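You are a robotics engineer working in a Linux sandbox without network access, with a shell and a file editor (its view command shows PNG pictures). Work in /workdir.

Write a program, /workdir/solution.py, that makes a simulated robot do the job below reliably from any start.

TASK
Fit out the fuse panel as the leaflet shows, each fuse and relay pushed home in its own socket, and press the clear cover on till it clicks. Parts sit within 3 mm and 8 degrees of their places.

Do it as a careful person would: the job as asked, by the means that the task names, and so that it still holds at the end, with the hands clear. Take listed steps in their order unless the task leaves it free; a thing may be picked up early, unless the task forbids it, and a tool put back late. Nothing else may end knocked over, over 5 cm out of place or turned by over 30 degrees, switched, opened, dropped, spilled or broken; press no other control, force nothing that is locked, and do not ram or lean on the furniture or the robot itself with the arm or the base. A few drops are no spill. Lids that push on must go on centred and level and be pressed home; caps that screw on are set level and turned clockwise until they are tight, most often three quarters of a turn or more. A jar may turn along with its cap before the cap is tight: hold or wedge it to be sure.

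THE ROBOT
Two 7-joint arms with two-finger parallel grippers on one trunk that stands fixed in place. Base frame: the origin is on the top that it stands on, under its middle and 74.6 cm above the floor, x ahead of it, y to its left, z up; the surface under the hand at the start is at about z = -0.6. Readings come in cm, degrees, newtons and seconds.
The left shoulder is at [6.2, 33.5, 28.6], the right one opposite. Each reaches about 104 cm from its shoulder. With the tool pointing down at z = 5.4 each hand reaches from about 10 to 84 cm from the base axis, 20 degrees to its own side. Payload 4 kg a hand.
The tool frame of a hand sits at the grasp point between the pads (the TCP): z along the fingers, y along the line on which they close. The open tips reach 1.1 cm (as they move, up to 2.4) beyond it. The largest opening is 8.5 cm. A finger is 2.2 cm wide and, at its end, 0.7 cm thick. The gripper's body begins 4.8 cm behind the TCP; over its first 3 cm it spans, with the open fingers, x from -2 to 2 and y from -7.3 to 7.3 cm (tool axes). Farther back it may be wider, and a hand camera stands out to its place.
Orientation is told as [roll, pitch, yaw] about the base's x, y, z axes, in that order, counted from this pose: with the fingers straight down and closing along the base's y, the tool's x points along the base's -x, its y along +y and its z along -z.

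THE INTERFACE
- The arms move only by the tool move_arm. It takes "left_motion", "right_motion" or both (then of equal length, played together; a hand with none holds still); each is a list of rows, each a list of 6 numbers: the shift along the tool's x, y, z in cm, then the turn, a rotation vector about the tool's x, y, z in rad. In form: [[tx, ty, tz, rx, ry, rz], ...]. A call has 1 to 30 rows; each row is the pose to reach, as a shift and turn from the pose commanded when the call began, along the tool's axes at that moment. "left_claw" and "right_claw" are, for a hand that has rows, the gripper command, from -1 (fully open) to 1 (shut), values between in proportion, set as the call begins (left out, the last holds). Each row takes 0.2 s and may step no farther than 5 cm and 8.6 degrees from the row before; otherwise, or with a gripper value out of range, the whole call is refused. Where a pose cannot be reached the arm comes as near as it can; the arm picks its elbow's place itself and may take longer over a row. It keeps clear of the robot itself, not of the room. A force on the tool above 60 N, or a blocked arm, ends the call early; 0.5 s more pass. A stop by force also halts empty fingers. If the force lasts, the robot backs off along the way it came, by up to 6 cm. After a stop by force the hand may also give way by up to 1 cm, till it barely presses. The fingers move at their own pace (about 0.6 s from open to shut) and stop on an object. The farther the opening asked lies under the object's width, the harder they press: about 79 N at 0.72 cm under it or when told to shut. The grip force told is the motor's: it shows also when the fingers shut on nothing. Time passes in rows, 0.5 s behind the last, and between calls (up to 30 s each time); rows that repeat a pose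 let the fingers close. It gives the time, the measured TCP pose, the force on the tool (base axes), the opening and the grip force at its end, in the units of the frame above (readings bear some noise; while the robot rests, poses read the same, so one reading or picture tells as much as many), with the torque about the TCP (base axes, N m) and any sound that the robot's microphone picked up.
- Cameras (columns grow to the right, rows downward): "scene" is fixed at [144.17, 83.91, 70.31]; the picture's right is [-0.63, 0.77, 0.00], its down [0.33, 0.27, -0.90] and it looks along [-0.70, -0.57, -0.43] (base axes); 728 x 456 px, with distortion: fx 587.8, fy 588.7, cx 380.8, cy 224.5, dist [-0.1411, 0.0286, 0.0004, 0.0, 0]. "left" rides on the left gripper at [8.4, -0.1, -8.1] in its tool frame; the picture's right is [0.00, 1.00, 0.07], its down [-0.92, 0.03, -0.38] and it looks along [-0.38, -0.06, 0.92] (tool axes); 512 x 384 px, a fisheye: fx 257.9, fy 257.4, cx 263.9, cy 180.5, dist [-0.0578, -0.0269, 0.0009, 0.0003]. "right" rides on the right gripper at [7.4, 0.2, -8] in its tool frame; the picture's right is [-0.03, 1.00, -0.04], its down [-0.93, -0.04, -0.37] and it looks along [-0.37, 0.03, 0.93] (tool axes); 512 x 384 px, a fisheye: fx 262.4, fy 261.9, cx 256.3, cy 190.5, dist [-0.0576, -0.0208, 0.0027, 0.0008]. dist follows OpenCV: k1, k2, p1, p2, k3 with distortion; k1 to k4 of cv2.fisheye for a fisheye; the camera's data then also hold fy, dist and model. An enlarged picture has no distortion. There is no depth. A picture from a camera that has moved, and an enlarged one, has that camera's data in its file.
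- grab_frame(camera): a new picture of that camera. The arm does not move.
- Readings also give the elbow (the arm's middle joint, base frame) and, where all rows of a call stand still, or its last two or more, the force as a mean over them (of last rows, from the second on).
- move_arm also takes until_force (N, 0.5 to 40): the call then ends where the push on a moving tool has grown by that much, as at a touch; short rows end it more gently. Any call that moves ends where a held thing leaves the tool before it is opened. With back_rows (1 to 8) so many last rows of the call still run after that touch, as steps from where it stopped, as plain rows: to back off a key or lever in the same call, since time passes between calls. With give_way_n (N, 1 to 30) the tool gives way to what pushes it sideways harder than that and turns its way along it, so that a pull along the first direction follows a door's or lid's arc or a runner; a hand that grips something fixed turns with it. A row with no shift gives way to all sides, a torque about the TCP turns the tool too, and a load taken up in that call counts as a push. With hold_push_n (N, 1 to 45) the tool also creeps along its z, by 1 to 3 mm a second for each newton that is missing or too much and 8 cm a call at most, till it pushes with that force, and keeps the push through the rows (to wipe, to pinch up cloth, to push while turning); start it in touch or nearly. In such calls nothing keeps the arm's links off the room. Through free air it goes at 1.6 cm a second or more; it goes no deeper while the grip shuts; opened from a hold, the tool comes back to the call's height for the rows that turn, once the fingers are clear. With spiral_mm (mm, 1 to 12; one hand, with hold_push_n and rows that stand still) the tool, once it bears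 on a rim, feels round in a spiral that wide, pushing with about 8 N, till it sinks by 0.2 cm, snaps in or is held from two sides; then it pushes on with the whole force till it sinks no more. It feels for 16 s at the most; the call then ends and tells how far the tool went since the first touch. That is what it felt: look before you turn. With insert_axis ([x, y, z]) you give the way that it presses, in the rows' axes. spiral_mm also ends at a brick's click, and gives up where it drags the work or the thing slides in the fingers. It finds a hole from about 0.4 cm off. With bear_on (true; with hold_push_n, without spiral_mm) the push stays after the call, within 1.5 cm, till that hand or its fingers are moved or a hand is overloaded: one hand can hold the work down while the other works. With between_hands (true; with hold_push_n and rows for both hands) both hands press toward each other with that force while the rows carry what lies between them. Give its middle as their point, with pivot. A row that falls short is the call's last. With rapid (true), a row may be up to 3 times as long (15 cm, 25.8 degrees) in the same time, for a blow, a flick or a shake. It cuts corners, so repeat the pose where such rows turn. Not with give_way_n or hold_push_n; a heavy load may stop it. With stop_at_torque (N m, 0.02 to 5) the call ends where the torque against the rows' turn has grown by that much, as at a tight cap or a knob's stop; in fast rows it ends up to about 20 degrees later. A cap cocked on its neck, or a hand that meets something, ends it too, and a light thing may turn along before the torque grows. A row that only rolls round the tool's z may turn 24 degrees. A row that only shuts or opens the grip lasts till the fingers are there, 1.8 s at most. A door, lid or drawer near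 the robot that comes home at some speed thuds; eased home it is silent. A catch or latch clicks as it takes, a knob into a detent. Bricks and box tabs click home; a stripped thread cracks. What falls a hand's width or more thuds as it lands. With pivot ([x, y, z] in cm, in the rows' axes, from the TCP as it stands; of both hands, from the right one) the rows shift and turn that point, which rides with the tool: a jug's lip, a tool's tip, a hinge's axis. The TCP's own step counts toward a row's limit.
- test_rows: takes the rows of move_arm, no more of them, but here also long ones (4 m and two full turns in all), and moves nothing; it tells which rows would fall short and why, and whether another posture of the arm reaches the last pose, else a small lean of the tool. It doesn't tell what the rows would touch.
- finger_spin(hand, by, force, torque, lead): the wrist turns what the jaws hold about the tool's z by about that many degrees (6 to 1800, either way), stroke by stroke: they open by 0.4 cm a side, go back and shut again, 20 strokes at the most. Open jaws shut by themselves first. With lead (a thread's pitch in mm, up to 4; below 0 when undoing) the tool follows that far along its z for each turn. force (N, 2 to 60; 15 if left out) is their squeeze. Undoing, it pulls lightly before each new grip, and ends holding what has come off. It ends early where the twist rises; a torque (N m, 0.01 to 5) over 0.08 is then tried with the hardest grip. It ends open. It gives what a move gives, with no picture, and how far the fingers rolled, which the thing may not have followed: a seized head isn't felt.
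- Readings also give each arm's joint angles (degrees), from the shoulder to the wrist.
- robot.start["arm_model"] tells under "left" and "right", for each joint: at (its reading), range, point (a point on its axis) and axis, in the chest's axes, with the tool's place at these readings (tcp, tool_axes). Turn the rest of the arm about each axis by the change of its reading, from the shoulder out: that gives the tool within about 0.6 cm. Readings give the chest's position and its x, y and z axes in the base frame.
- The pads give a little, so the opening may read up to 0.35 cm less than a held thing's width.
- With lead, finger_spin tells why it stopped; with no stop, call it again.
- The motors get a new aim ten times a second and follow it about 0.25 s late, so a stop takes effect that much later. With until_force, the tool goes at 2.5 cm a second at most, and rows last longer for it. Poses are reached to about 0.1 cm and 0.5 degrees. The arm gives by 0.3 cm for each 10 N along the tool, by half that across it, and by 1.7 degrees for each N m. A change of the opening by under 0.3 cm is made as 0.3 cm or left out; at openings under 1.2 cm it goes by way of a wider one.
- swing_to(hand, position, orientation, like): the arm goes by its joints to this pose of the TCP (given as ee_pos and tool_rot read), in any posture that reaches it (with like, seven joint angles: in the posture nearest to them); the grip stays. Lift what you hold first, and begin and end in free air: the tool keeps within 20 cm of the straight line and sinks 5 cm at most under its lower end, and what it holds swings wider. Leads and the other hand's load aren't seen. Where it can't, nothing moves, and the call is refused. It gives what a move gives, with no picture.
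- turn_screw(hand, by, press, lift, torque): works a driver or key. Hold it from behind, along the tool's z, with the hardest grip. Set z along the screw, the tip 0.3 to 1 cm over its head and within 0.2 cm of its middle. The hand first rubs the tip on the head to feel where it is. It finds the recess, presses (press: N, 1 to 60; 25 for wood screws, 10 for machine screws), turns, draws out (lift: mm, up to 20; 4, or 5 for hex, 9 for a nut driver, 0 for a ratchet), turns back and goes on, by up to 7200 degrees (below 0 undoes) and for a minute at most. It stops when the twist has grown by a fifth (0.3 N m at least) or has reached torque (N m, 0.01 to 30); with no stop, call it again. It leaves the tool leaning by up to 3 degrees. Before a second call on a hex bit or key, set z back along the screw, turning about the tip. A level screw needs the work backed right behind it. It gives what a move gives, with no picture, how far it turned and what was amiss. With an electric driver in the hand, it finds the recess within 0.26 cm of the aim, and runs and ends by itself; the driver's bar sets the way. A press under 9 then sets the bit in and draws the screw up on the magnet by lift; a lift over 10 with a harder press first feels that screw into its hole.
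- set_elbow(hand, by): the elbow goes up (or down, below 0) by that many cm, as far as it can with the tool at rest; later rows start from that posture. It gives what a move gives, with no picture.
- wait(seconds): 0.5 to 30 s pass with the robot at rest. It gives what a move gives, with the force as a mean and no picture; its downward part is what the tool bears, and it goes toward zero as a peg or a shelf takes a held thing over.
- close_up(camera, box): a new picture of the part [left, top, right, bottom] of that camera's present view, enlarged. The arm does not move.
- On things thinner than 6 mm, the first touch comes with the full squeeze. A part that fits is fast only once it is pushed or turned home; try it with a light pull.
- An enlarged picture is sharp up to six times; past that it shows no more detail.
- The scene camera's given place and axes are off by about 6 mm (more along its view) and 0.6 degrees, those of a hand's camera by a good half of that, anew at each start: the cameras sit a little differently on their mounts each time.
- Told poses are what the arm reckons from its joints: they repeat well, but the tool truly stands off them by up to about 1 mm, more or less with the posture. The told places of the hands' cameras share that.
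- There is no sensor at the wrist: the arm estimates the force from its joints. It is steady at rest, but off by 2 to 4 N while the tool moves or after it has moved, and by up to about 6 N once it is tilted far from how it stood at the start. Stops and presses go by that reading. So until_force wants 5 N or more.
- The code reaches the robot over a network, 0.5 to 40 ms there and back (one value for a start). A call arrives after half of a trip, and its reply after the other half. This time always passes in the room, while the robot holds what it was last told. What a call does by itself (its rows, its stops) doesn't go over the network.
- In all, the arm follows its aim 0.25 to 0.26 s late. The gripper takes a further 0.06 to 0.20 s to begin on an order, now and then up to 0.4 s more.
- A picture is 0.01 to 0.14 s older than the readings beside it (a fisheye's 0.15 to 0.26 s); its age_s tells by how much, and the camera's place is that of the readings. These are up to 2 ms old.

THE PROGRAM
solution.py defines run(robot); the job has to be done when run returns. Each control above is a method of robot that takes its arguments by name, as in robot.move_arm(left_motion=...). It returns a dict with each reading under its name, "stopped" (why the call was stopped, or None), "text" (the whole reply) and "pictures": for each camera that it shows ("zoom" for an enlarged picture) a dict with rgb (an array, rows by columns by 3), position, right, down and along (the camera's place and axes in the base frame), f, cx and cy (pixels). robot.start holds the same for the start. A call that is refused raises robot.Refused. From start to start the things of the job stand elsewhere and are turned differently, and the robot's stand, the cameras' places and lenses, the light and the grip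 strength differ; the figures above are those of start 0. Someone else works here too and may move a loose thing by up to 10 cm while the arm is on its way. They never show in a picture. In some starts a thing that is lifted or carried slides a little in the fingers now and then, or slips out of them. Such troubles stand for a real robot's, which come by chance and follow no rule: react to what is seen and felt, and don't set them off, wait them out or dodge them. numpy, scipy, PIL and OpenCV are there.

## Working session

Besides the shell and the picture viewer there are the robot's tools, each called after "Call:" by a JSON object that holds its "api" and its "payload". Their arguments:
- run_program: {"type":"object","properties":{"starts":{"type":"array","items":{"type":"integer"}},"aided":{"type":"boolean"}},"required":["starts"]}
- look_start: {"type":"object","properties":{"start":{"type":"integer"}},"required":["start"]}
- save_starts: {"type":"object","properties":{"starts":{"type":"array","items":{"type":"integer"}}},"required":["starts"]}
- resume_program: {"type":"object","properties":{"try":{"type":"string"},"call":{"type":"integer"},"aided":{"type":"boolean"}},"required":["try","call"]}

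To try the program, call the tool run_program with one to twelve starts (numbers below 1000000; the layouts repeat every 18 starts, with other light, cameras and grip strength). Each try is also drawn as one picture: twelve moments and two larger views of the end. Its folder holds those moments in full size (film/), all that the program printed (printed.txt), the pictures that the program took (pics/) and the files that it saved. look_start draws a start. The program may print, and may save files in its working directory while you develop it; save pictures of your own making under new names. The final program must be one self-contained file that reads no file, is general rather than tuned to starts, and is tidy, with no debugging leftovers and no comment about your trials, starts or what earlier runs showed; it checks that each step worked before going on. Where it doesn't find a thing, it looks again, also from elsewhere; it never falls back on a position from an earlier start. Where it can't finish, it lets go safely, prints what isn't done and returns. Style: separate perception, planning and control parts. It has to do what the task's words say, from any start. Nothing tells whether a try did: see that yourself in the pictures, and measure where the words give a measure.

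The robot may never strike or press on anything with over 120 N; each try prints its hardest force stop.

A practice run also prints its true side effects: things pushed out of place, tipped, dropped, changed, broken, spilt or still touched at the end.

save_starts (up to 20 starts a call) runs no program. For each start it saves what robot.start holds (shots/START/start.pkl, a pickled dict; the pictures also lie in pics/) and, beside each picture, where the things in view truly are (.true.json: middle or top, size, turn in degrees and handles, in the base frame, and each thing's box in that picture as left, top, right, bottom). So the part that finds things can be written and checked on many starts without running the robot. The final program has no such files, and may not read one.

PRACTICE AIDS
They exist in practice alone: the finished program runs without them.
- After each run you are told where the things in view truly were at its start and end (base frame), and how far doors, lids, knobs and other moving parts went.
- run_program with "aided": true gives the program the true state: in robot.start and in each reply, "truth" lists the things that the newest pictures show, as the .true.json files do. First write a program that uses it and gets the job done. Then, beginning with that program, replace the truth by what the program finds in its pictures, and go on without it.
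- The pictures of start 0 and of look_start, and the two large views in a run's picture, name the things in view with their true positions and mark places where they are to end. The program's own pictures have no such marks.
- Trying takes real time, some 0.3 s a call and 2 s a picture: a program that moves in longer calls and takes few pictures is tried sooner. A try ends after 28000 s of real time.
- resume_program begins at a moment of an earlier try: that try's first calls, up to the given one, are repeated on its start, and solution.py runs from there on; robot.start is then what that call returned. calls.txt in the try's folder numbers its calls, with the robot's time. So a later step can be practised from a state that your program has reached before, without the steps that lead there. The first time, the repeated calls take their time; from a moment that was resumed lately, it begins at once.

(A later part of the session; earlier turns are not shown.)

```bash
cd /workdir; mkdir -p dev; cat > dev/mont.py <<'E'
import sys, cv2, numpy as np
def mont(files, out, cols, scale=1.0, label=True):
    ims=[cv2.imread(f) if isinstance(f,str) else f for f in files]
    ims=[cv2.resize(i,None,fx=scale,fy=scale,interpolation=cv2.INTER_CUBIC if scale>1 else cv2.INTER_AREA) for i in ims]
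    h=max(i.shape[0] for i in ims); w=max(i.shape[1] for i in ims)
    rows=(len(ims)+cols-1)//cols
    M=np.zeros((rows*h,cols*w,3),np.uint8)
    for k,i in enumerate(ims):
        r,c=divmod(k,cols); M[r*h:r*h+i.shape[0],c*w:c*w+i.shape[1]]=i
        if label and isinstance(files[k],str): cv2.putText(M,files[k][-28:],(c*w+3,r*h+12),0,0.4,(0,255,255),1)
    cv2.imwrite(out,M)
if __name__=='__main__':
    mont(sys.argv[4:],sys.argv[1],int(sys.argv[2]),float(sys.argv[3]))
E
python3 dev/mont.py pics/m1.png 2 1.3 shots/{0,1,2,3}/pics/000_scene.png
python3 dev/mont.py pics/m2.png 2 1.9 shots/{0,1}/pics/000_{left,right}.png
python3 - <<'E'
import json,pickle
for s in range(18):
    d=pickle.load(open(f'/workdir/shots/{s}/start.pkl','rb'))
    print('==',s,d['left_ee_pos'],d['right_ee_pos'],d['pictures']['scene']['position'],d['chest position'])
    th={}
    for c in ['scene','left','right']:
        for t in json.load(open(f'/workdir/shots/{s}/pics/000_{c}.true.json'))['things']:
            th[(t['name'],tuple(t.get('centre',[])))]=t
    for t in th.values():
        print('  ',{k:v for k,v in t.items() if k!='box'}.values())
E
```

```text
== 0 [45.14, 8.6, 32.53] [37.18, -26.98, 34.4] [144.17  83.91  70.31] [-0.0, 0.0, 28.58]
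   dict_values(['fifty amp blade fuse', [41.0, -7.1, 0.4], [0.8, 2.8, 3.3], 175.0, 106, [-0.6, 1.5]])
   dict_values(['twenty amp blade fuse', [46.9, -16.7, -0.2], [0.8, 2.8, 3.3], 38.0, 90, [-0.6, 0.2]])
   dict_values(['thirty amp blade fuse', [34.1, -12.1, -0.2], [0.8, 2.8, 3.3], 167.0, 90, [-0.6, 0.2]])
   dict_values(['sixty amp blade fuse', [38.8, 23.2, -0.2], [0.8, 2.8, 3.3], 137.0, 90, [-0.6, 0.2]])
   dict_values(['forty amp blade fuse', [58.9, 12.5, -0.2], [0.8, 2.8, 3.3], 127.0, 90, [-0.6, 0.2]])
   dict_values(['twenty amp blade fuse', [16.0, 8.4, -0.2], [0.8, 2.8, 3.3], -143.0, 90, [-0.6, 0.2]])
   dict_values(['thirty amp blade fuse', [17.1, -1.4, -0.2], [0.8, 2.8, 3.3], -173.0, 90, [-0.6, 0.2]])
   dict_values(['forty amp blade fuse', [40.5, -16.8, -0.2], [0.8, 2.8, 3.3], 6.0, 90, [-0.6, 0.2]])
   dict_values(['twenty amp blade fuse', [20.2, -9.7, -0.2], [0.8, 2.8, 3.3], 76.0, 90, [-0.6, 0.2]])
   dict_values(['fifty amp blade fuse', [25.8, -20.5, -0.2], [0.8, 2.8, 3.3], -54.0, 90, [-0.6, 0.2]])
   dict_values(['thirty amp blade fuse', [11.6, 0.5, -0.2], [0.8, 2.8, 3.3], -28.0, 90, [-0.6, 0.2]])
   dict_values(['sixty amp blade fuse', [39.6, 15.6, -0.2], [0.8, 2.8, 3.3], -105.0, 90, [-0.6, 0.2]])
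   dict_values(['pump relay', [57.7, -17.6, 0.5], [2.3, 2.7, 3.5], 36.0, 90, [-0.6, 1.7]])
   dict_values(['fan relay', [80.4, -24.5, 0.5], [2.3, 2.7, 3.5], -41.0, 90, [-0.6, 1.7]])
   dict_values(['horn relay', [52.0, -10.2, 1.1], [2.3, 2.7, 3.5], -96.0, 0, [-0.6, 2.8]])
   dict_values(['fan relay', [65.9, -19.9, 0.5], [2.3, 2.7, 3.5], 150.0, 90, [-0.6, 1.7]])
== 1 [46.49, 53.09, 25.99] [45.21, 8.41, 28.94] [138.18  27.19  49.69] [-0.01, 0.0, 28.57]
   dict_values(['fifty amp blade fuse', [64.5, 60.5, -0.3], [0.8, 2.7, 3.2], 138.0, 90, [-0.7, 0.1]])
   dict_values(['twenty amp blade fuse', [66.1, 27.7, -0.1], [0.8, 2.7, 3.2], -66.0, 98, [-0.7, 0.5]])
   dict_values(['thirty amp blade fuse', [62.1, 15.0, -0.3], [0.8, 2.7, 3.2], -80.0, 90, [-0.7, 0.1]])
   dict_values(['sixty amp blade fuse', [57.2, 46.8, -0.3], [0.8, 2.7, 3.2], -12.0, 90, [-0.7, 0.1]])
   dict_values(['forty amp blade fuse', [51.3, 45.4, -0.3], [0.8, 2.7, 3.2], 50.0, 90, [-0.7, 0.1]])
   dict_values(['twenty amp blade fuse', [72.2, 61.0, -0.3], [0.8, 2.7, 3.2], 42.0, 90, [-0.7, 0.1]])
   dict_values(['thirty amp blade fuse', [37.8, 35.7, -0.3], [0.8, 2.7, 3.2], 47.0, 90, [-0.7, 0.1]])
   dict_values(['forty amp blade fuse', [84.1, 54.0, -0.3], [0.8, 2.7, 3.2], -2.0, 90, [-0.7, 0.1]])
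   dict_values(['twenty amp blade fuse', [43.1, 21.7, 0.4], [0.8, 2.7, 3.2], -139.0, 90, [0.0, 0.8]])
   dict_values(['fifty amp blade fuse', [62.2, 54.4, -0.3], [0.8, 2.7, 3.2], 17.0, 90, [-0.7, 0.1]])
   dict_values(['thirty amp blade fuse', [51.5, 12.0, -0.3], [0.8, 2.7, 3.2], -85.0, 90, [-0.7, 0.1]])
   dict_values(['sixty amp blade fuse', [46.2, 42.5, -0.3], [0.8, 2.7, 3.2], -5.0, 90, [-0.7, 0.1]])
   dict_values(['pump relay', [20.2, 3.6, 0.4], [2.2, 2.6, 3.3], -141.0, 90, [-0.7, 1.5]])
   dict_values(['fan relay', [31.3, 30.9, 0.4], [2.2, 2.6, 3.3], -33.0, 90, [-0.7, 1.5]])
   dict_values(['horn relay', [12.1, 23.1, 0.4], [2.2, 2.6, 3.3], -148.0, 90, [-0.7, 1.5]])
   dict_values(['fan relay', [19.4, 24.2, 0.4], [2.2, 2.6, 3.3], -95.0, 90, [-0.7, 1.5]])
== 2 [43.98, 61.04, 25.32] [37.61, 0.67, 31.13] [151.16  53.89  36.36] [-0.01, -0.02, 28.6]
   dict_values(['fifty amp blade fuse', [70.5, 62.7, -0.5], [0.9, 2.8, 3.3], 111.0, 90, [-0.9, -0.1]])
   dict_values(['twenty amp blade fuse', [94.8, 48.0, -0.5], [0.9, 2.8, 3.3], 109.0, 90, [-0.9, -0.1]])
   dict_values(['thirty amp blade fuse', [49.3, 43.2, -0.5], [0.9, 2.8, 3.3], -37.0, 90, [-0.9, -0.1]])
   dict_values(['sixty amp blade fuse', [72.7, 19.2, -0.5], [0.9, 2.8, 3.3], 128.0, 90, [-0.9, -0.1]])
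   dict_values(['forty amp blade fuse', [60.6, 46.4, -0.5], [0.9, 2.8, 3.3], 85.0, 90, [-0.9, -0.1]])
   dict_values(['twenty amp blade fuse', [86.6, 27.0, -0.5], [0.9, 2.8, 3.3], -10.0, 90, [-0.9, -0.1]])
   dict_values(['thirty amp blade fuse', [89.7, 36.0, -0.5], [0.9, 2.8, 3.3], -54.0, 90, [-0.9, -0.1]])
   dict_values(['forty amp blade fuse', [81.3, 62.9, -0.5], [0.9, 2.8, 3.3], -171.0, 90, [-0.9, -0.1]])
   dict_values(['twenty amp blade fuse', [71.6, 55.9, -0.5], [0.9, 2.8, 3.3], 52.0, 90, [-0.9, -0.1]])
   dict_values(['fifty amp blade fuse', [76.5, 33.7, 0.2], [0.9, 2.8, 3.3], 38.0, 106, [-0.9, 1.3]])
   dict_values(['thirty amp blade fuse', [90.7, 55.6, -0.5], [0.9, 2.8, 3.3], 34.0, 90, [-0.9, -0.1]])
   dict_values(['sixty amp blade fuse', [98.0, 32.4, -0.5], [0.9, 2.8, 3.3], -160.0, 90, [-0.9, -0.1]])
   dict_values(['pump relay', [43.1, 25.5, 0.3], [2.3, 2.7, 3.5], 166.0, 90, [-0.9, 1.4]])
   dict_values(['fan relay', [20.6, 29.9, 0.3], [2.3, 2.7, 3.5], -139.0, 90, [-0.9, 1.4]])
   dict_values(['horn relay', [67.9, 21.8, 0.3], [2.3, 2.7, 3.5], 95.0, 90, [-0.9, 1.4]])
   dict_values(['fan relay', [29.2, 12.4, 0.3], [2.3, 2.7, 3.5], -147.0, 90, [-0.9, 1.4]])
== 3 [44.47, 11.85, 27.6] [37.57, -26.47, 32.75] [126.28  51.76  36.33] [0.0, 0.01, 28.58]
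   dict_values(['fifty amp blade fuse', [11.1, -16.2, -0.4], [0.8, 2.8, 3.3], -134.0, 90, [-0.8, 0.0]])
   dict_values(['twenty amp blade fuse', [30.1, -11.4, -0.4], [0.8, 2.8, 3.3], 104.0, 90, [-0.8, 0.0]])
   dict_values(['thirty amp blade fuse', [34.6, -7.2, 0.2], [0.8, 2.8, 3.3], -143.0, 112, [-0.8, 1.1]])
   dict_values(['sixty amp blade fuse', [16.7, 15.6, -0.4], [0.8, 2.8, 3.3], 128.0, 90, [-0.8, 0.0]])
   dict_values(['forty amp blade fuse', [39.9, 14.8, -0.4], [0.8, 2.8, 3.3], 17.0, 90, [-0.8, 0.0]])
   dict_values(['twenty amp blade fuse', [33.4, 27.3, -0.4], [0.8, 2.8, 3.3], -112.0, 90, [-0.8, 0.0]])
   dict_values(['thirty amp blade fuse', [9.7, -9.4, -0.4], [0.8, 2.8, 3.3], -59.0, 90, [-0.8, 0.0]])
   dict_values(['forty amp blade fuse', [33.4, 14.0, -0.4], [0.8, 2.8, 3.3], -94.0, 90, [-0.8, 0.0]])
   dict_values(['twenty amp blade fuse', [8.1, 10.3, -0.4], [0.8, 2.8, 3.3], 130.0, 90, [-0.8, 0.0]])
   dict_values(['fifty amp blade fuse', [14.9, -10.0, -0.4], [0.8, 2.8, 3.3], 100.0, 90, [-0.8, 0.0]])
   dict_values(['thirty amp blade fuse', [21.1, -15.1, -0.4], [0.8, 2.8, 3.3], 14.0, 90, [-0.8, 0.0]])
   dict_values(['sixty amp blade fuse', [45.0, -14.0, -0.4], [0.8, 2.8, 3.3], -144.0, 90, [-0.8, 0.0]])
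   dict_values(['pump relay', [65.0, 3.6, 0.3], [2.3, 2.7, 3.5], 125.0, 90, [-0.8, 1.5]])
   dict_values(['fan relay', [73.4, -25.4, 0.3], [2.3, 2.7, 3.5], 87.0, 90, [-0.8, 1.5]])
   dict_values(['horn relay', [80.3, 2.5, 0.3], [2.3, 2.7, 3.5], 172.0, 90, [-0.8, 1.5]])
   dict_values(['fan relay', [73.6, -19.3, 0.3], [2.3, 2.7, 3.5], 168.0, 90, [-0.8, 1.5]])
== 4 [39.13, 49.59, 33.97] [37.47, 3.49, 30.96] [182.19  72.87  58.07] [-0.02, 0.0, 28.6]
   dict_values(['fifty amp blade fuse', [67.6, 29.6, 0.2], [0.9, 2.9, 3.4], -134.0, 90, [-0.3, 0.6]])
   dict_values(['twenty amp blade fuse', [62.4, 60.3, 0.2], [0.9, 2.9, 3.4], 53.0, 90, [-0.3, 0.6]])
   dict_values(['thirty amp blade fuse', [64.5, 16.2, 0.2], [0.9, 2.9, 3.4], 70.0, 90, [-0.3, 0.6]])
   dict_values(['sixty amp blade fuse', [83.8, 32.1, 0.2], [0.9, 2.9, 3.4], 139.0, 90, [-0.3, 0.6]])
   dict_values(['forty amp blade fuse', [67.5, 65.7, 0.2], [0.9, 2.9, 3.4], 0.0, 90, [-0.3, 0.6]])
   dict_values(['twenty amp blade fuse', [74.0, 70.1, 0.2], [0.9, 2.9, 3.4], -124.0, 90, [-0.3, 0.6]])
   dict_values(['thirty amp blade fuse', [59.8, 53.0, 0.2], [0.9, 2.9, 3.4], 170.0, 90, [-0.3, 0.6]])
   dict_values(['forty amp blade fuse', [66.5, 42.5, 0.2], [0.9, 2.9, 3.4], 130.0, 90, [-0.3, 0.6]])
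   dict_values(['twenty amp blade fuse', [54.4, 55.0, 0.2], [0.9, 2.9, 3.4], 75.0, 90, [-0.3, 0.6]])
   dict_values(['fifty amp blade fuse', [67.4, 22.1, 0.2], [0.9, 2.9, 3.4], -40.0, 90, [-0.3, 0.6]])
   dict_values(['thirty amp blade fuse', [58.2, 21.2, 0.2], [0.9, 2.9, 3.4], 4.0, 90, [-0.3, 0.6]])
   dict_values(['sixty amp blade fuse', [87.3, 46.1, 0.2], [0.9, 2.9, 3.4], -8.0, 90, [-0.3, 0.6]])
   dict_values(['pump relay', [18.3, 27.2, 0.9], [2.4, 2.8, 3.6], 168.0, 90, [-0.3, 2.1]])
   dict_values(['fan relay', [39.0, 36.2, 0.9], [2.4, 2.8, 3.6], -136.0, 90, [-0.3, 2.1]])
   dict_values(['horn relay', [51.4, 47.7, 0.9], [2.4, 2.8, 3.6], -24.0, 90, [-0.3, 2.1]])
   dict_values(['fan relay', [44.7, 45.1, 0.9], [2.4, 2.8, 3.6], -64.0, 90, [-0.3, 2.1]])
== 5 [57.67, 36.51, 25.67] [45.19, -8.5, 33.56] [ 2.98 99.37 50.39] [0.01, 0.01, 28.58]
   dict_values(['fifty amp blade fuse', [26.7, -30.3, -0.2], [0.8, 2.8, 3.2], 108.0, 90, [-0.7, 0.2]])
   dict_values(['twenty amp blade fuse', [16.6, -7.0, -0.2], [0.8, 2.8, 3.2], -107.0, 90, [-0.7, 0.2]])
   dict_values(['thirty amp blade fuse', [22.3, -2.4, -0.2], [0.8, 2.8, 3.2], -71.0, 90, [-0.7, 0.2]])
   dict_values(['sixty amp blade fuse', [42.3, -5.6, -0.2], [0.8, 2.8, 3.2], -159.0, 90, [-0.7, 0.2]])
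   dict_values(['forty amp blade fuse', [6.1, -18.3, -0.2], [0.8, 2.8, 3.2], -75.0, 90, [-0.7, 0.2]])
   dict_values(['twenty amp blade fuse', [16.2, 10.0, -0.2], [0.8, 2.8, 3.2], 23.0, 90, [-0.7, 0.2]])
   dict_values(['thirty amp blade fuse', [42.7, 6.5, -0.2], [0.8, 2.8, 3.2], -169.0, 90, [-0.7, 0.2]])
   dict_values(['forty amp blade fuse', [38.9, 0.8, -0.2], [0.8, 2.8, 3.2], -106.0, 90, [-0.7, 0.2]])
   dict_values(['twenty amp blade fuse', [9.5, -12.7, -0.2], [0.8, 2.8, 3.2], -66.0, 90, [-0.7, 0.2]])
   dict_values(['fifty amp blade fuse', [11.9, 2.8, -0.2], [0.8, 2.8, 3.2], -80.0, 90, [-0.7, 0.2]])
   dict_values(['thirty amp blade fuse', [30.5, 23.2, 0.3], [0.8, 2.8, 3.2], 86.0, 90, [-0.7, 1.2]])
   dict_values(['sixty amp blade fuse', [32.5, -1.5, 0.4], [0.8, 2.8, 3.2], -105.0, 114, [-0.7, 1.4]])
   dict_values(['pump relay', [43.4, 16.8, 0.5], [2.3, 2.7, 3.4], 176.0, 90, [-0.7, 1.6]])
   dict_values(['fan relay', [24.3, 53.9, 0.5], [2.3, 2.7, 3.4], -132.0, 90, [-0.7, 1.6]])
   dict_values(['horn relay', [13.7, 18.3, 0.5], [2.3, 2.7, 3.4], 48.0, 90, [-0.7, 1.6]])
   dict_values(['fan relay', [61.6, 39.4, 0.5], [2.3, 2.7, 3.4], -86.0, 90, [-0.7, 1.6]])
== 6 [44.5, 60.6, 29.9] [37.57, 2.17, 24.35] [158.99  21.29  34.71] [0.01, -0.02, 28.58]
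   dict_values(['fifty amp blade fuse', [69.8, 23.1, -0.1], [0.8, 2.7, 3.2], 72.0, 90, [-0.5, 0.3]])
   dict_values(['twenty amp blade fuse', [69.7, 59.1, -0.1], [0.8, 2.7, 3.2], -116.0, 90, [-0.5, 0.3]])
   dict_values(['thirty amp blade fuse', [56.7, 54.9, -0.1], [0.8, 2.7, 3.2], 80.0, 90, [-0.5, 0.3]])
   dict_values(['sixty amp blade fuse', [64.8, 56.4, -0.1], [0.8, 2.7, 3.2], -54.0, 90, [-0.5, 0.3]])
   dict_values(['forty amp blade fuse', [72.1, 70.1, -0.1], [0.8, 2.7, 3.2], -25.0, 90, [-0.5, 0.3]])
   dict_values(['twenty amp blade fuse', [45.3, 32.7, 0.1], [0.8, 2.7, 3.2], -130.0, 99, [-0.5, 0.8]])
   dict_values(['thirty amp blade fuse', [82.4, 62.0, -0.1], [0.8, 2.7, 3.2], 9.0, 90, [-0.5, 0.3]])
   dict_values(['forty amp blade fuse', [91.8, 60.2, -0.1], [0.8, 2.7, 3.2], -117.0, 90, [-0.5, 0.3]])
   dict_values(['twenty amp blade fuse', [63.4, 21.3, -0.1], [0.8, 2.7, 3.2], -81.0, 90, [-0.5, 0.3]])
   dict_values(['fifty amp blade fuse', [76.6, 32.2, -0.1], [0.8, 2.7, 3.2], 153.0, 90, [-0.5, 0.3]])
   dict_values(['thirty amp blade fuse', [67.0, 49.1, -0.1], [0.8, 2.7, 3.2], -64.0, 90, [-0.5, 0.3]])
   dict_values(['sixty amp blade fuse', [68.6, 46.6, -0.1], [0.8, 2.7, 3.2], -154.0, 90, [-0.5, 0.3]])
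   dict_values(['pump relay', [51.0, 49.3, 0.6], [2.2, 2.6, 3.4], -179.0, 90, [-0.5, 1.7]])
   dict_values(['fan relay', [16.5, 32.5, 0.6], [2.2, 2.6, 3.4], -67.0, 90, [-0.5, 1.7]])
   dict_values(['horn relay', [17.8, 24.1, 0.6], [2.2, 2.6, 3.4], -113.0, 90, [-0.5, 1.7]])
   dict_values(['fan relay', [20.8, 36.5, 0.6], [2.2, 2.6, 3.4], -167.0, 90, [-0.5, 1.7]])
== 7 [44.32, 12.3, 32.11] [46.95, -27.32, 23.72] [-26.95  32.2   52.58] [0.01, -0.0, 28.59]
   dict_values(['fifty amp blade fuse', [39.3, 10.9, -0.5], [0.8, 2.7, 3.2], -27.0, 90, [-0.9, -0.1]])
   dict_values(['twenty amp blade fuse', [64.0, 13.1, -0.5], [0.8, 2.7, 3.2], -10.0, 90, [-0.9, -0.1]])
   dict_values(['thirty amp blade fuse', [21.2, 14.9, -0.5], [0.8, 2.7, 3.2], -145.0, 90, [-0.9, -0.1]])
   dict_values(['sixty amp blade fuse', [20.5, -14.1, -0.5], [0.8, 2.7, 3.2], -141.0, 90, [-0.9, -0.1]])
   dict_values(['forty amp blade fuse', [36.2, -13.5, -0.5], [0.8, 2.7, 3.2], 23.0, 90, [-0.9, -0.1]])
   dict_values(['twenty amp blade fuse', [51.8, 12.6, -0.5], [0.8, 2.7, 3.2], 131.0, 90, [-0.9, -0.1]])
   dict_values(['thirty amp blade fuse', [27.7, -9.4, -0.5], [0.8, 2.7, 3.2], 62.0, 90, [-0.9, -0.1]])
   dict_values(['forty amp blade fuse', [39.4, -6.2, -0.3], [0.8, 2.7, 3.2], -168.0, 99, [-0.9, 0.4]])
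   dict_values(['twenty amp blade fuse', [28.3, 16.7, -0.5], [0.8, 2.7, 3.2], -8.0, 90, [-0.9, -0.1]])
   dict_values(['fifty amp blade fuse', [17.5, 8.0, -0.5], [0.8, 2.7, 3.2], 149.0, 90, [-0.9, -0.1]])
   dict_values(['thirty amp blade fuse', [11.5, -7.1, -0.5], [0.8, 2.7, 3.2], -179.0, 90, [-0.9, -0.1]])
   dict_values(['sixty amp blade fuse', [43.3, -15.4, -0.5], [0.8, 2.7, 3.2], 115.0, 90, [-0.9, -0.1]])
   dict_values(['pump relay', [75.6, -20.3, 0.2], [2.2, 2.6, 3.4], 4.0, 90, [-0.9, 1.3]])
   dict_values(['fan relay', [63.6, -16.6, 0.2], [2.2, 2.6, 3.4], 120.0, 90, [-0.9, 1.3]])
   dict_values(['horn relay', [50.3, -15.4, 0.2], [2.2, 2.6, 3.4], 86.0, 90, [-0.9, 1.3]])
   dict_values(['fan relay', [69.1, -6.5, 0.2], [2.2, 2.6, 3.4], -162.0, 90, [-0.9, 1.3]])
== 8 [40.99, 20.86, 34.09] [43.89, -13.68, 31.34] [136.51  87.43  60.19] [0.0, 0.01, 28.58]
   dict_values(['fifty amp blade fuse', [46.5, 22.1, 0.0], [0.8, 2.7, 3.2], 108.0, 90, [-0.4, 0.4]])
   dict_values(['twenty amp blade fuse', [16.5, -13.1, 0.0], [0.8, 2.7, 3.2], 3.0, 90, [-0.4, 0.4]])
   dict_values(['thirty amp blade fuse', [43.9, 15.4, 0.0], [0.8, 2.7, 3.2], 26.0, 90, [-0.4, 0.4]])
   dict_values(['sixty amp blade fuse', [9.8, -2.0, 0.0], [0.8, 2.7, 3.2], -43.0, 90, [-0.4, 0.4]])
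   dict_values(['forty amp blade fuse', [20.8, 16.9, 0.0], [0.8, 2.7, 3.2], 62.0, 90, [-0.4, 0.4]])
   dict_values(['twenty amp blade fuse', [27.8, -7.6, 0.0], [0.8, 2.7, 3.2], 4.0, 90, [-0.4, 0.4]])
   dict_values(['thirty amp blade fuse', [35.5, 0.0, 0.4], [0.8, 2.7, 3.2], -175.0, 90, [-0.4, 1.2]])
   dict_values(['forty amp blade fuse', [51.0, 14.2, 0.0], [0.8, 2.7, 3.2], -39.0, 90, [-0.4, 0.4]])
   dict_values(['twenty amp blade fuse', [56.1, 20.8, 0.0], [0.8, 2.7, 3.2], 67.0, 90, [-0.4, 0.4]])
   dict_values(['fifty amp blade fuse', [31.4, -13.6, 0.0], [0.8, 2.7, 3.2], -67.0, 90, [-0.4, 0.4]])
   dict_values(['thirty amp blade fuse', [10.3, 5.6, 0.0], [0.8, 2.7, 3.2], -104.0, 90, [-0.4, 0.4]])
   dict_values(['sixty amp blade fuse', [33.1, 20.4, 0.0], [0.8, 2.7, 3.2], 130.0, 90, [-0.4, 0.4]])
   dict_values(['pump relay', [39.7, -9.1, 0.7], [2.2, 2.6, 3.3], 41.0, 90, [-0.4, 1.8]])
   dict_values(['fan relay', [59.4, -6.6, 0.7], [2.2, 2.6, 3.3], 22.0, 90, [-0.4, 1.8]])
   dict_values(['horn relay', [72.2, -14.3, 0.7], [2.2, 2.6, 3.3], -144.0, 90, [-0.4, 1.8]])
< truncated lines 153-155 >
... 139.0, 90, [-0.7, 0.2]])
   dict_values(['twenty amp blade fuse', [35.5, 13.5, 0.8], [0.8, 2.8, 3.3], 1.0, 49, [-1.1, 2.7]])
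   dict_values(['thirty amp blade fuse', [13.2, -20.4, -0.2], [0.8, 2.8, 3.3], -2.0, 90, [-0.7, 0.2]])
   dict_values(['sixty amp blade fuse', [38.2, -7.8, -0.2], [0.8, 2.8, 3.3], 9.0, 90, [-0.7, 0.2]])
   dict_values(['forty amp blade fuse', [30.0, -22.2, -0.2], [0.8, 2.8, 3.3], 55.0, 90, [-0.7, 0.2]])
   dict_values(['twenty amp blade fuse', [10.6, 0.6, -0.2], [0.8, 2.8, 3.3], 143.0, 90, [-0.7, 0.2]])
   dict_values(['thirty amp blade fuse', [40.9, 27.3, -0.2], [0.8, 2.8, 3.3], -100.0, 90, [-0.7, 0.2]])
   dict_values(['forty amp blade fuse', [42.8, 12.8, -0.2], [0.8, 2.8, 3.3], 97.0, 90, [-0.7, 0.2]])
   dict_values(['twenty amp blade fuse', [15.9, 27.2, -0.2], [0.8, 2.8, 3.3], -118.0, 90, [-0.7, 0.2]])
   dict_values(['fifty amp blade fuse', [33.6, 4.3, 0.0], [0.8, 2.8, 3.3], -50.0, 100, [-0.7, 0.7]])
   dict_values(['thirty amp blade fuse', [19.8, 4.9, -0.2], [0.8, 2.8, 3.3], -92.0, 90, [-0.7, 0.2]])
   dict_values(['sixty amp blade fuse', [11.4, 11.5, -0.2], [0.8, 2.8, 3.3], -42.0, 90, [-0.7, 0.2]])
   dict_values(['pump relay', [41.1, 3.3, 0.5], [2.3, 2.7, 3.5], -47.0, 90, [-0.7, 1.6]])
   dict_values(['fan relay', [57.3, 43.0, 0.5], [2.3, 2.7, 3.5], 95.0, 90, [-0.7, 1.6]])
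   dict_values(['horn relay', [31.0, 30.3, 0.9], [2.3, 2.7, 3.5], 86.0, 90, [-0.7, 2.4]])
   dict_values(['fan relay', [48.8, 44.5, 0.5], [2.3, 2.7, 3.5], 104.0, 90, [-0.7, 1.6]])
== 10 [44.45, 57.4, 33.03] [37.51, 2.54, 25.1] [138.    73.24  40.66] [-0.0, -0.0, 28.58]
   dict_values(['fifty amp blade fuse', [62.7, 64.2, -0.5], [0.9, 2.8, 3.3], -85.0, 90, [-0.9, -0.1]])
   dict_values(['twenty amp blade fuse', [81.4, 53.4, -0.5], [0.9, 2.8, 3.3], 50.0, 90, [-0.9, -0.1]])
   dict_values(['thirty amp blade fuse', [58.8, 16.6, -0.5], [0.9, 2.8, 3.3], 157.0, 90, [-0.9, -0.1]])
   dict_values(['sixty amp blade fuse', [55.7, 47.3, -0.5], [0.9, 2.8, 3.3], -93.0, 90, [-0.9, -0.1]])
   dict_values(['forty amp blade fuse', [79.9, 62.1, -0.5], [0.9, 2.8, 3.3], 36.0, 90, [-0.9, -0.1]])
   dict_values(['twenty amp blade fuse', [67.9, 40.7, -0.5], [0.9, 2.8, 3.3], 46.0, 90, [-0.9, -0.1]])
   dict_values(['thirty amp blade fuse', [91.9, 27.0, -0.5], [0.9, 2.8, 3.3], -170.0, 90, [-0.9, -0.1]])
   dict_values(['forty amp blade fuse', [88.5, 33.1, -0.5], [0.9, 2.8, 3.3], -74.0, 90, [-0.9, -0.1]])
   dict_values(['twenty amp blade fuse', [83.4, 27.0, -0.5], [0.9, 2.8, 3.3], -175.0, 90, [-0.9, -0.1]])
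   dict_values(['fifty amp blade fuse', [59.4, 52.2, -0.5], [0.9, 2.8, 3.3], -22.0, 90, [-0.9, -0.1]])
   dict_values(['thirty amp blade fuse', [70.1, 21.1, -0.5], [0.9, 2.8, 3.3], 123.0, 90, [-0.9, -0.1]])
   dict_values(['sixty amp blade fuse', [37.1, 36.5, -0.5], [0.9, 2.8, 3.3], -75.0, 90, [-0.9, -0.1]])
   dict_values(['pump relay', [14.7, 23.2, 0.2], [2.3, 2.7, 3.5], 9.0, 90, [-0.9, 1.4]])
   dict_values(['fan relay', [42.8, 39.9, 0.2], [2.3, 2.7, 3.5], 148.0, 90, [-0.9, 1.4]])
   dict_values(['horn relay', [64.6, 13.6, 0.2], [2.3, 2.7, 3.5], 47.0, 90, [-0.9, 1.4]])
   dict_values(['fan relay', [50.9, 21.1, 1.0], [2.3, 2.7, 3.5], -142.0, 90, [-0.2, 2.1]])
== 11 [44.23, 12.78, 25.8] [45.77, -29.32, 34.62] [144.44  16.92  35.97] [-0.0, 0.0, 28.57]
   dict_values(['fifty amp blade fuse', [21.7, -19.8, 0.4], [0.9, 2.9, 3.4], 128.0, 90, [0.0, 0.8]])
   dict_values(['twenty amp blade fuse', [68.8, 9.9, 0.4], [0.9, 2.9, 3.4], -125.0, 90, [0.0, 0.8]])
   dict_values(['thirty amp blade fuse', [39.3, 20.6, 0.4], [0.9, 2.9, 3.4], -151.0, 90, [0.0, 0.8]])
   dict_values(['sixty amp blade fuse', [29.8, 19.5, 0.4], [0.9, 2.9, 3.4], 27.0, 90, [0.0, 0.8]])
   dict_values(['forty amp blade fuse', [40.2, -15.2, 0.4], [0.9, 2.9, 3.4], 22.0, 90, [0.0, 0.8]])
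   dict_values(['twenty amp blade fuse', [33.1, -16.6, 0.4], [0.9, 2.9, 3.4], -139.0, 90, [0.0, 0.8]])
   dict_values(['thirty amp blade fuse', [29.2, -13.5, 0.4], [0.9, 2.9, 3.4], 51.0, 90, [0.0, 0.8]])
   dict_values(['forty amp blade fuse', [26.8, -9.3, 0.4], [0.9, 2.9, 3.4], 86.0, 90, [0.0, 0.8]])
   dict_values(['twenty amp blade fuse', [14.1, 6.5, 0.4], [0.9, 2.9, 3.4], 92.0, 90, [0.0, 0.8]])
   dict_values(['fifty amp blade fuse', [49.8, -17.6, 0.4], [0.9, 2.9, 3.4], 114.0, 90, [0.0, 0.8]])
   dict_values(['thirty amp blade fuse', [16.9, -1.1, 0.4], [0.9, 2.9, 3.4], 62.0, 90, [0.0, 0.8]])
   dict_values(['sixty amp blade fuse', [47.9, 16.0, 0.4], [0.9, 2.9, 3.4], 80.0, 90, [0.0, 0.8]])
   dict_values(['pump relay', [84.9, -7.1, 1.1], [2.4, 2.8, 3.5], 126.0, 90, [0.0, 2.3]])
   dict_values(['fan relay', [62.8, 12.2, 1.1], [2.4, 2.8, 3.5], 107.0, 90, [0.0, 2.3]])
   dict_values(['horn relay', [61.0, -17.4, 1.1], [2.4, 2.8, 3.5], -166.0, 90, [0.0, 2.3]])
   dict_values(['fan relay', [76.1, -0.1, 1.1], [2.4, 2.8, 3.5], -57.0, 90, [0.0, 2.3]])
== 12 [46.96, 27.4, 25.52] [44.77, -10.67, 30.38] [ 8.76 98.67 46.89] [-0.01, 0.01, 28.59]
   dict_values(['fifty amp blade fuse', [50.8, -21.8, -0.6], [0.8, 2.7, 3.2], -142.0, 90, [-1.0, -0.2]])
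   dict_values(['twenty amp blade fuse', [17.8, 7.8, -0.6], [0.8, 2.7, 3.2], 15.0, 90, [-1.0, -0.2]])
   dict_values(['thirty amp blade fuse', [40.9, -12.5, -0.6], [0.8, 2.7, 3.2], 40.0, 90, [-1.0, -0.2]])
   dict_values(['sixty amp blade fuse', [25.9, -24.8, -0.6], [0.8, 2.7, 3.2], 177.0, 90, [-1.0, -0.2]])
   dict_values(['forty amp blade fuse', [9.2, -10.9, -0.6], [0.8, 2.7, 3.2], -130.0, 90, [-1.0, -0.2]])
   dict_values(['twenty amp blade fuse', [44.6, 21.8, -0.6], [0.8, 2.7, 3.2], -80.0, 90, [-1.0, -0.2]])
   dict_values(['thirty amp blade fuse', [45.6, 4.2, -0.6], [0.8, 2.7, 3.2], 166.0, 90, [-1.0, -0.2]])
   dict_values(['forty amp blade fuse', [15.8, -10.6, -0.6], [0.8, 2.7, 3.2], 82.0, 90, [-1.0, -0.2]])
   dict_values(['twenty amp blade fuse', [41.6, -1.4, -0.6], [0.8, 2.7, 3.2], -110.0, 90, [-1.0, -0.2]])
   dict_values(['fifty amp blade fuse', [40.0, -23.8, -0.6], [0.8, 2.7, 3.2], 7.0, 90, [-1.0, -0.2]])
   dict_values(['thirty amp blade fuse', [34.1, -2.4, -0.6], [0.8, 2.7, 3.2], -106.0, 90, [-1.0, -0.2]])
   dict_values(['sixty amp blade fuse', [34.3, -22.8, -0.6], [0.8, 2.7, 3.2], -87.0, 90, [-1.0, -0.2]])
   dict_values(['pump relay', [55.5, 46.5, 0.1], [2.2, 2.6, 3.4], -161.0, 90, [-1.0, 1.2]])
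   dict_values(['fan relay', [43.6, 51.8, 0.1], [2.2, 2.6, 3.4], 11.0, 90, [-1.0, 1.2]])
   dict_values(['horn relay', [18.0, 19.8, 0.1], [2.2, 2.6, 3.4], 13.0, 90, [-1.0, 1.2]])
   dict_values(['fan relay', [23.2, 50.1, 0.1], [2.2, 2.6, 3.4], 91.0, 90, [-1.0, 1.2]])
== 13 [42.42, 48.84, 32.75] [45.24, 8.27, 25.68] [131.34  69.93  55.42] [-0.0, -0.01, 28.56]
   dict_values(['fifty amp blade fuse', [59.8, 45.2, -0.4], [0.8, 2.8, 3.2], -115.0, 90, [-0.8, 0.0]])
   dict_values(['twenty amp blade fuse', [71.0, 36.8, -0.4], [0.8, 2.8, 3.2], -84.0, 90, [-0.8, 0.0]])
   dict_values(['thirty amp blade fuse', [70.4, 68.6, -0.4], [0.8, 2.8, 3.2], 119.0, 90, [-0.8, 0.0]])
   dict_values(['sixty amp blade fuse', [78.4, 47.2, -0.4], [0.8, 2.8, 3.2], 102.0, 90, [-0.8, 0.0]])
   dict_values(['forty amp blade fuse', [57.9, 61.4, -0.4], [0.8, 2.8, 3.2], 91.0, 90, [-0.8, 0.0]])
   dict_values(['twenty amp blade fuse', [60.7, 24.5, -0.4], [0.8, 2.8, 3.2], 36.0, 90, [-0.8, 0.0]])
   dict_values(['thirty amp blade fuse', [38.0, 40.6, -0.4], [0.8, 2.8, 3.2], -93.0, 90, [-0.8, 0.0]])
   dict_values(['forty amp blade fuse', [60.9, 66.9, -0.4], [0.8, 2.8, 3.2], 104.0, 90, [-0.8, 0.0]])
   dict_values(['twenty amp blade fuse', [81.0, 42.6, -0.4], [0.8, 2.8, 3.2], 45.0, 90, [-0.8, 0.0]])
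   dict_values(['fifty amp blade fuse', [54.2, 53.6, -0.4], [0.8, 2.8, 3.2], -100.0, 90, [-0.8, 0.0]])
   dict_values(['thirty amp blade fuse', [74.0, 43.6, -0.4], [0.8, 2.8, 3.2], 128.0, 90, [-0.8, 0.0]])
   dict_values(['sixty amp blade fuse', [46.0, 50.4, -0.4], [0.8, 2.8, 3.2], -13.0, 90, [-0.8, 0.0]])
   dict_values(['pump relay', [32.5, 35.3, 0.3], [2.3, 2.7, 3.4], 46.0, 90, [-0.8, 1.4]])
   dict_values(['fan relay', [37.7, 26.3, 0.3], [2.3, 2.7, 3.4], 117.0, 90, [-0.8, 1.4]])
   dict_values(['horn relay', [23.8, 10.0, 0.3], [2.3, 2.7, 3.4], 36.0, 90, [-0.8, 1.4]])
   dict_values(['fan relay', [14.6, 13.8, 0.3], [2.3, 2.7, 3.4], -119.0, 90, [-0.8, 1.4]])
== 14 [51.91, 16.22, 25.43] [50.46, -20.3, 28.87] [121.98  61.45  35.56] [-0.0, -0.01, 28.58]
   dict_values(['fifty amp blade fuse', [14.5, -2.6, 0.3], [0.8, 2.7, 3.2], 152.0, 90, [-0.2, 0.7]])
   dict_values(['twenty amp blade fuse', [51.3, 13.7, 0.3], [0.8, 2.7, 3.2], 9.0, 90, [-0.2, 0.7]])
   dict_values(['thirty amp blade fuse', [18.6, 15.1, 0.3], [0.8, 2.7, 3.2], -41.0, 90, [-0.2, 0.7]])
   dict_values(['sixty amp blade fuse', [39.1, 1.0, 0.3], [0.8, 2.7, 3.2], -93.0, 90, [-0.2, 0.7]])
   dict_values(['forty amp blade fuse', [29.2, -15.4, 0.3], [0.8, 2.7, 3.2], -11.0, 90, [-0.2, 0.7]])
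   dict_values(['twenty amp blade fuse', [40.7, -4.5, 0.9], [0.8, 2.7, 3.2], 175.0, 113, [-0.2, 2.0]])
   dict_values(['thirty amp blade fuse', [41.9, 16.8, 0.3], [0.8, 2.7, 3.2], 79.0, 90, [-0.2, 0.7]])
   dict_values(['forty amp blade fuse', [28.9, -10.3, 0.3], [0.8, 2.7, 3.2], -108.0, 90, [-0.2, 0.7]])
   dict_values(['twenty amp blade fuse', [38.1, 5.7, 0.3], [0.8, 2.7, 3.2], -3.0, 90, [-0.2, 0.7]])
   dict_values(['fifty amp blade fuse', [14.2, 6.5, 0.3], [0.8, 2.7, 3.2], 117.0, 90, [-0.2, 0.7]])
   dict_values(['thirty amp blade fuse', [39.6, 10.9, 0.3], [0.8, 2.7, 3.2], 73.0, 90, [-0.2, 0.7]])
   dict_values(['sixty amp blade fuse', [21.0, 0.6, 0.3], [0.8, 2.7, 3.2], 83.0, 90, [-0.2, 0.7]])
   dict_values(['pump relay', [38.3, -12.0, 1.0], [2.2, 2.6, 3.3], -10.0, 90, [-0.2, 2.1]])
   dict_values(['fan relay', [70.5, -8.2, 1.0], [2.2, 2.6, 3.3], 163.0, 90, [-0.2, 2.1]])
   dict_values(['horn relay', [86.9, -29.0, 1.0], [2.2, 2.6, 3.3], -95.0, 90, [-0.2, 2.1]])
   dict_values(['fan relay', [80.0, -23.5, 1.0], [2.2, 2.6, 3.3], -164.0, 90, [-0.2, 2.1]])
== 15 [43.58, 14.56, 28.85] [53.73, -35.34, 28.81] [136.71  31.37  34.41] [0.0, 0.04, 28.56]
   dict_values(['fifty amp blade fuse', [24.7, -17.4, -0.5], [0.9, 2.9, 3.3], -161.0, 90, [-0.9, 0.0]])
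   dict_values(['twenty amp blade fuse', [16.2, -16.5, -0.5], [0.9, 2.9, 3.3], 121.0, 90, [-0.9, 0.0]])
   dict_values(['thirty amp blade fuse', [39.1, -16.0, -0.5], [0.9, 2.9, 3.3], -3.0, 90, [-0.9, 0.0]])
   dict_values(['sixty amp blade fuse', [32.1, -14.0, -0.5], [0.9, 2.9, 3.3], -80.0, 90, [-0.9, 0.0]])
   dict_values(['forty amp blade fuse', [47.5, 14.6, -0.5], [0.9, 2.9, 3.3], 156.0, 90, [-0.9, 0.0]])
   dict_values(['twenty amp blade fuse', [54.9, 10.5, -0.5], [0.9, 2.9, 3.3], 44.0, 90, [-0.9, 0.0]])
   dict_values(['thirty amp blade fuse', [38.8, -0.9, 0.3], [0.9, 2.9, 3.3], -3.0, 102, [-0.9, 1.5]])
   dict_values(['forty amp blade fuse', [25.7, -10.8, -0.5], [0.9, 2.9, 3.3], 100.0, 90, [-0.9, 0.0]])
   dict_values(['twenty amp blade fuse', [33.1, 5.4, 1.3], [0.9, 2.9, 3.3], 175.0, 0, [-0.4, 3.0]])
   dict_values(['fifty amp blade fuse', [24.4, 13.5, -0.5], [0.9, 2.9, 3.3], -170.0, 90, [-0.9, 0.0]])
   dict_values(['thirty amp blade fuse', [14.6, 2.7, -0.5], [0.9, 2.9, 3.3], -131.0, 90, [-0.9, 0.0]])
   dict_values(['sixty amp blade fuse', [47.9, 21.4, -0.5], [0.9, 2.9, 3.3], -139.0, 90, [-0.9, 0.0]])
   dict_values(['pump relay', [49.0, -16.6, 0.3], [2.4, 2.7, 3.5], 104.0, 90, [-0.9, 1.4]])
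   dict_values(['fan relay', [78.4, -31.2, 0.3], [2.4, 2.7, 3.5], -92.0, 90, [-0.9, 1.4]])
   dict_values(['horn relay', [63.2, 12.9, 0.3], [2.4, 2.7, 3.5], 112.0, 90, [-0.9, 1.4]])
   dict_values(['fan relay', [67.8, -7.3, 0.3], [2.4, 2.7, 3.5], 145.0, 90, [-0.9, 1.4]])
== 16 [44.46, 11.77, 30.48] [48.39, -24.74, 26.22] [165.36  70.48  59.74] [0.0, 0.01, 28.58]
   dict_values(['fifty amp blade fuse', [54.0, 8.5, 0.0], [0.8, 2.7, 3.2], -80.0, 90, [-0.4, 0.4]])
   dict_values(['twenty amp blade fuse', [22.1, -9.9, 0.0], [0.8, 2.7, 3.2], -100.0, 90, [-0.4, 0.4]])
   dict_values(['thirty amp blade fuse', [40.0, -6.2, 0.0], [0.8, 2.7, 3.2], -169.0, 90, [-0.4, 0.4]])
   dict_values(['sixty amp blade fuse', [24.8, 16.8, 0.0], [0.8, 2.7, 3.2], -123.0, 90, [-0.4, 0.4]])
   dict_values(['forty amp blade fuse', [29.6, -23.1, 0.0], [0.8, 2.7, 3.2], 16.0, 90, [-0.4, 0.4]])
   dict_values(['twenty amp blade fuse', [33.6, -17.8, 0.0], [0.8, 2.7, 3.2], -26.0, 90, [-0.4, 0.4]])
   dict_values(['thirty amp blade fuse', [50.7, -13.5, 0.6], [0.8, 2.7, 3.2], 84.0, 51, [-0.7, 1.9]])
   dict_values(['forty amp blade fuse', [46.1, -19.5, 0.0], [0.8, 2.7, 3.2], -100.0, 90, [-0.4, 0.4]])
   dict_values(['twenty amp blade fuse', [64.1, -18.9, 0.0], [0.8, 2.7, 3.2], -176.0, 90, [-0.4, 0.4]])
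   dict_values(['fifty amp blade fuse', [21.2, -21.1, 0.0], [0.8, 2.7, 3.2], 104.0, 90, [-0.4, 0.4]])
   dict_values(['thirty amp blade fuse', [38.4, 15.1, 0.0], [0.8, 2.7, 3.2], 30.0, 90, [-0.4, 0.4]])
   dict_values(['sixty amp blade fuse', [57.6, -22.1, 0.0], [0.8, 2.7, 3.2], 151.0, 90, [-0.4, 0.4]])
   dict_values(['pump relay', [60.9, 4.8, 0.7], [2.2, 2.6, 3.3], -65.0, 90, [-0.4, 1.8]])
   dict_values(['fan relay', [67.6, -5.1, 1.2], [2.2, 2.6, 3.3], -6.0, 98, [-0.4, 2.8]])
   dict_values(['horn relay', [74.5, -2.0, 0.7], [2.2, 2.6, 3.3], -67.0, 90, [-0.4, 1.8]])
   dict_values(['fan relay', [80.7, -6.4, 0.7], [2.2, 2.6, 3.3], 124.0, 90, [-0.4, 1.8]])
== 17 [49.21, 23.05, 26.45] [44.86, -10.2, 28.32] [107.19  67.94  53.76] [-0.01, 0.01, 28.55]
   dict_values(['fifty amp blade fuse', [36.9, -9.3, -0.4], [0.8, 2.7, 3.2], 56.0, 90, [-0.8, 0.0]])
   dict_values(['twenty amp blade fuse', [30.6, -11.2, -0.4], [0.8, 2.7, 3.2], -52.0, 90, [-0.8, 0.0]])
   dict_values(['thirty amp blade fuse', [45.3, -9.5, -0.4], [0.8, 2.7, 3.2], -174.0, 90, [-0.8, 0.0]])
   dict_values(['sixty amp blade fuse', [33.2, 19.5, -0.4], [0.8, 2.7, 3.2], -100.0, 90, [-0.8, 0.0]])
   dict_values(['forty amp blade fuse', [33.7, -2.8, 0.1], [0.8, 2.7, 3.2], -174.0, 77, [-1.0, 1.2]])
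   dict_values(['twenty amp blade fuse', [50.4, -9.4, -0.4], [0.8, 2.7, 3.2], -48.0, 90, [-0.8, 0.0]])
   dict_values(['thirty amp blade fuse', [23.9, -11.7, -0.4], [0.8, 2.7, 3.2], -53.0, 90, [-0.8, 0.0]])
   dict_values(['forty amp blade fuse', [21.6, 19.4, -0.4], [0.8, 2.7, 3.2], 180.0, 90, [-0.8, 0.0]])
   dict_values(['twenty amp blade fuse', [22.6, 24.9, -0.4], [0.8, 2.7, 3.2], 169.0, 90, [-0.8, 0.0]])
   dict_values(['fifty amp blade fuse', [9.9, 1.4, -0.4], [0.8, 2.7, 3.2], 89.0, 90, [-0.8, 0.0]])
   dict_values(['thirty amp blade fuse', [40.3, 22.7, -0.4], [0.8, 2.7, 3.2], 50.0, 90, [-0.8, 0.0]])
   dict_values(['sixty amp blade fuse', [10.2, -7.5, -0.4], [0.8, 2.7, 3.2], -89.0, 90, [-0.8, 0.0]])
   dict_values(['pump relay', [49.2, 16.6, 0.3], [2.3, 2.6, 3.4], -54.0, 90, [-0.8, 1.5]])
   dict_values(['fan relay', [58.3, -10.7, 0.3], [2.3, 2.6, 3.4], 84.0, 90, [-0.8, 1.5]])
   dict_values(['horn relay', [82.1, 1.5, 0.3], [2.3, 2.6, 3.4], 7.0, 90, [-0.8, 1.5]])
   dict_values(['fan relay', [74.6, 4.5, 0.3], [2.3, 2.6, 3.4], -111.0, 90, [-0.8, 1.5]])
```

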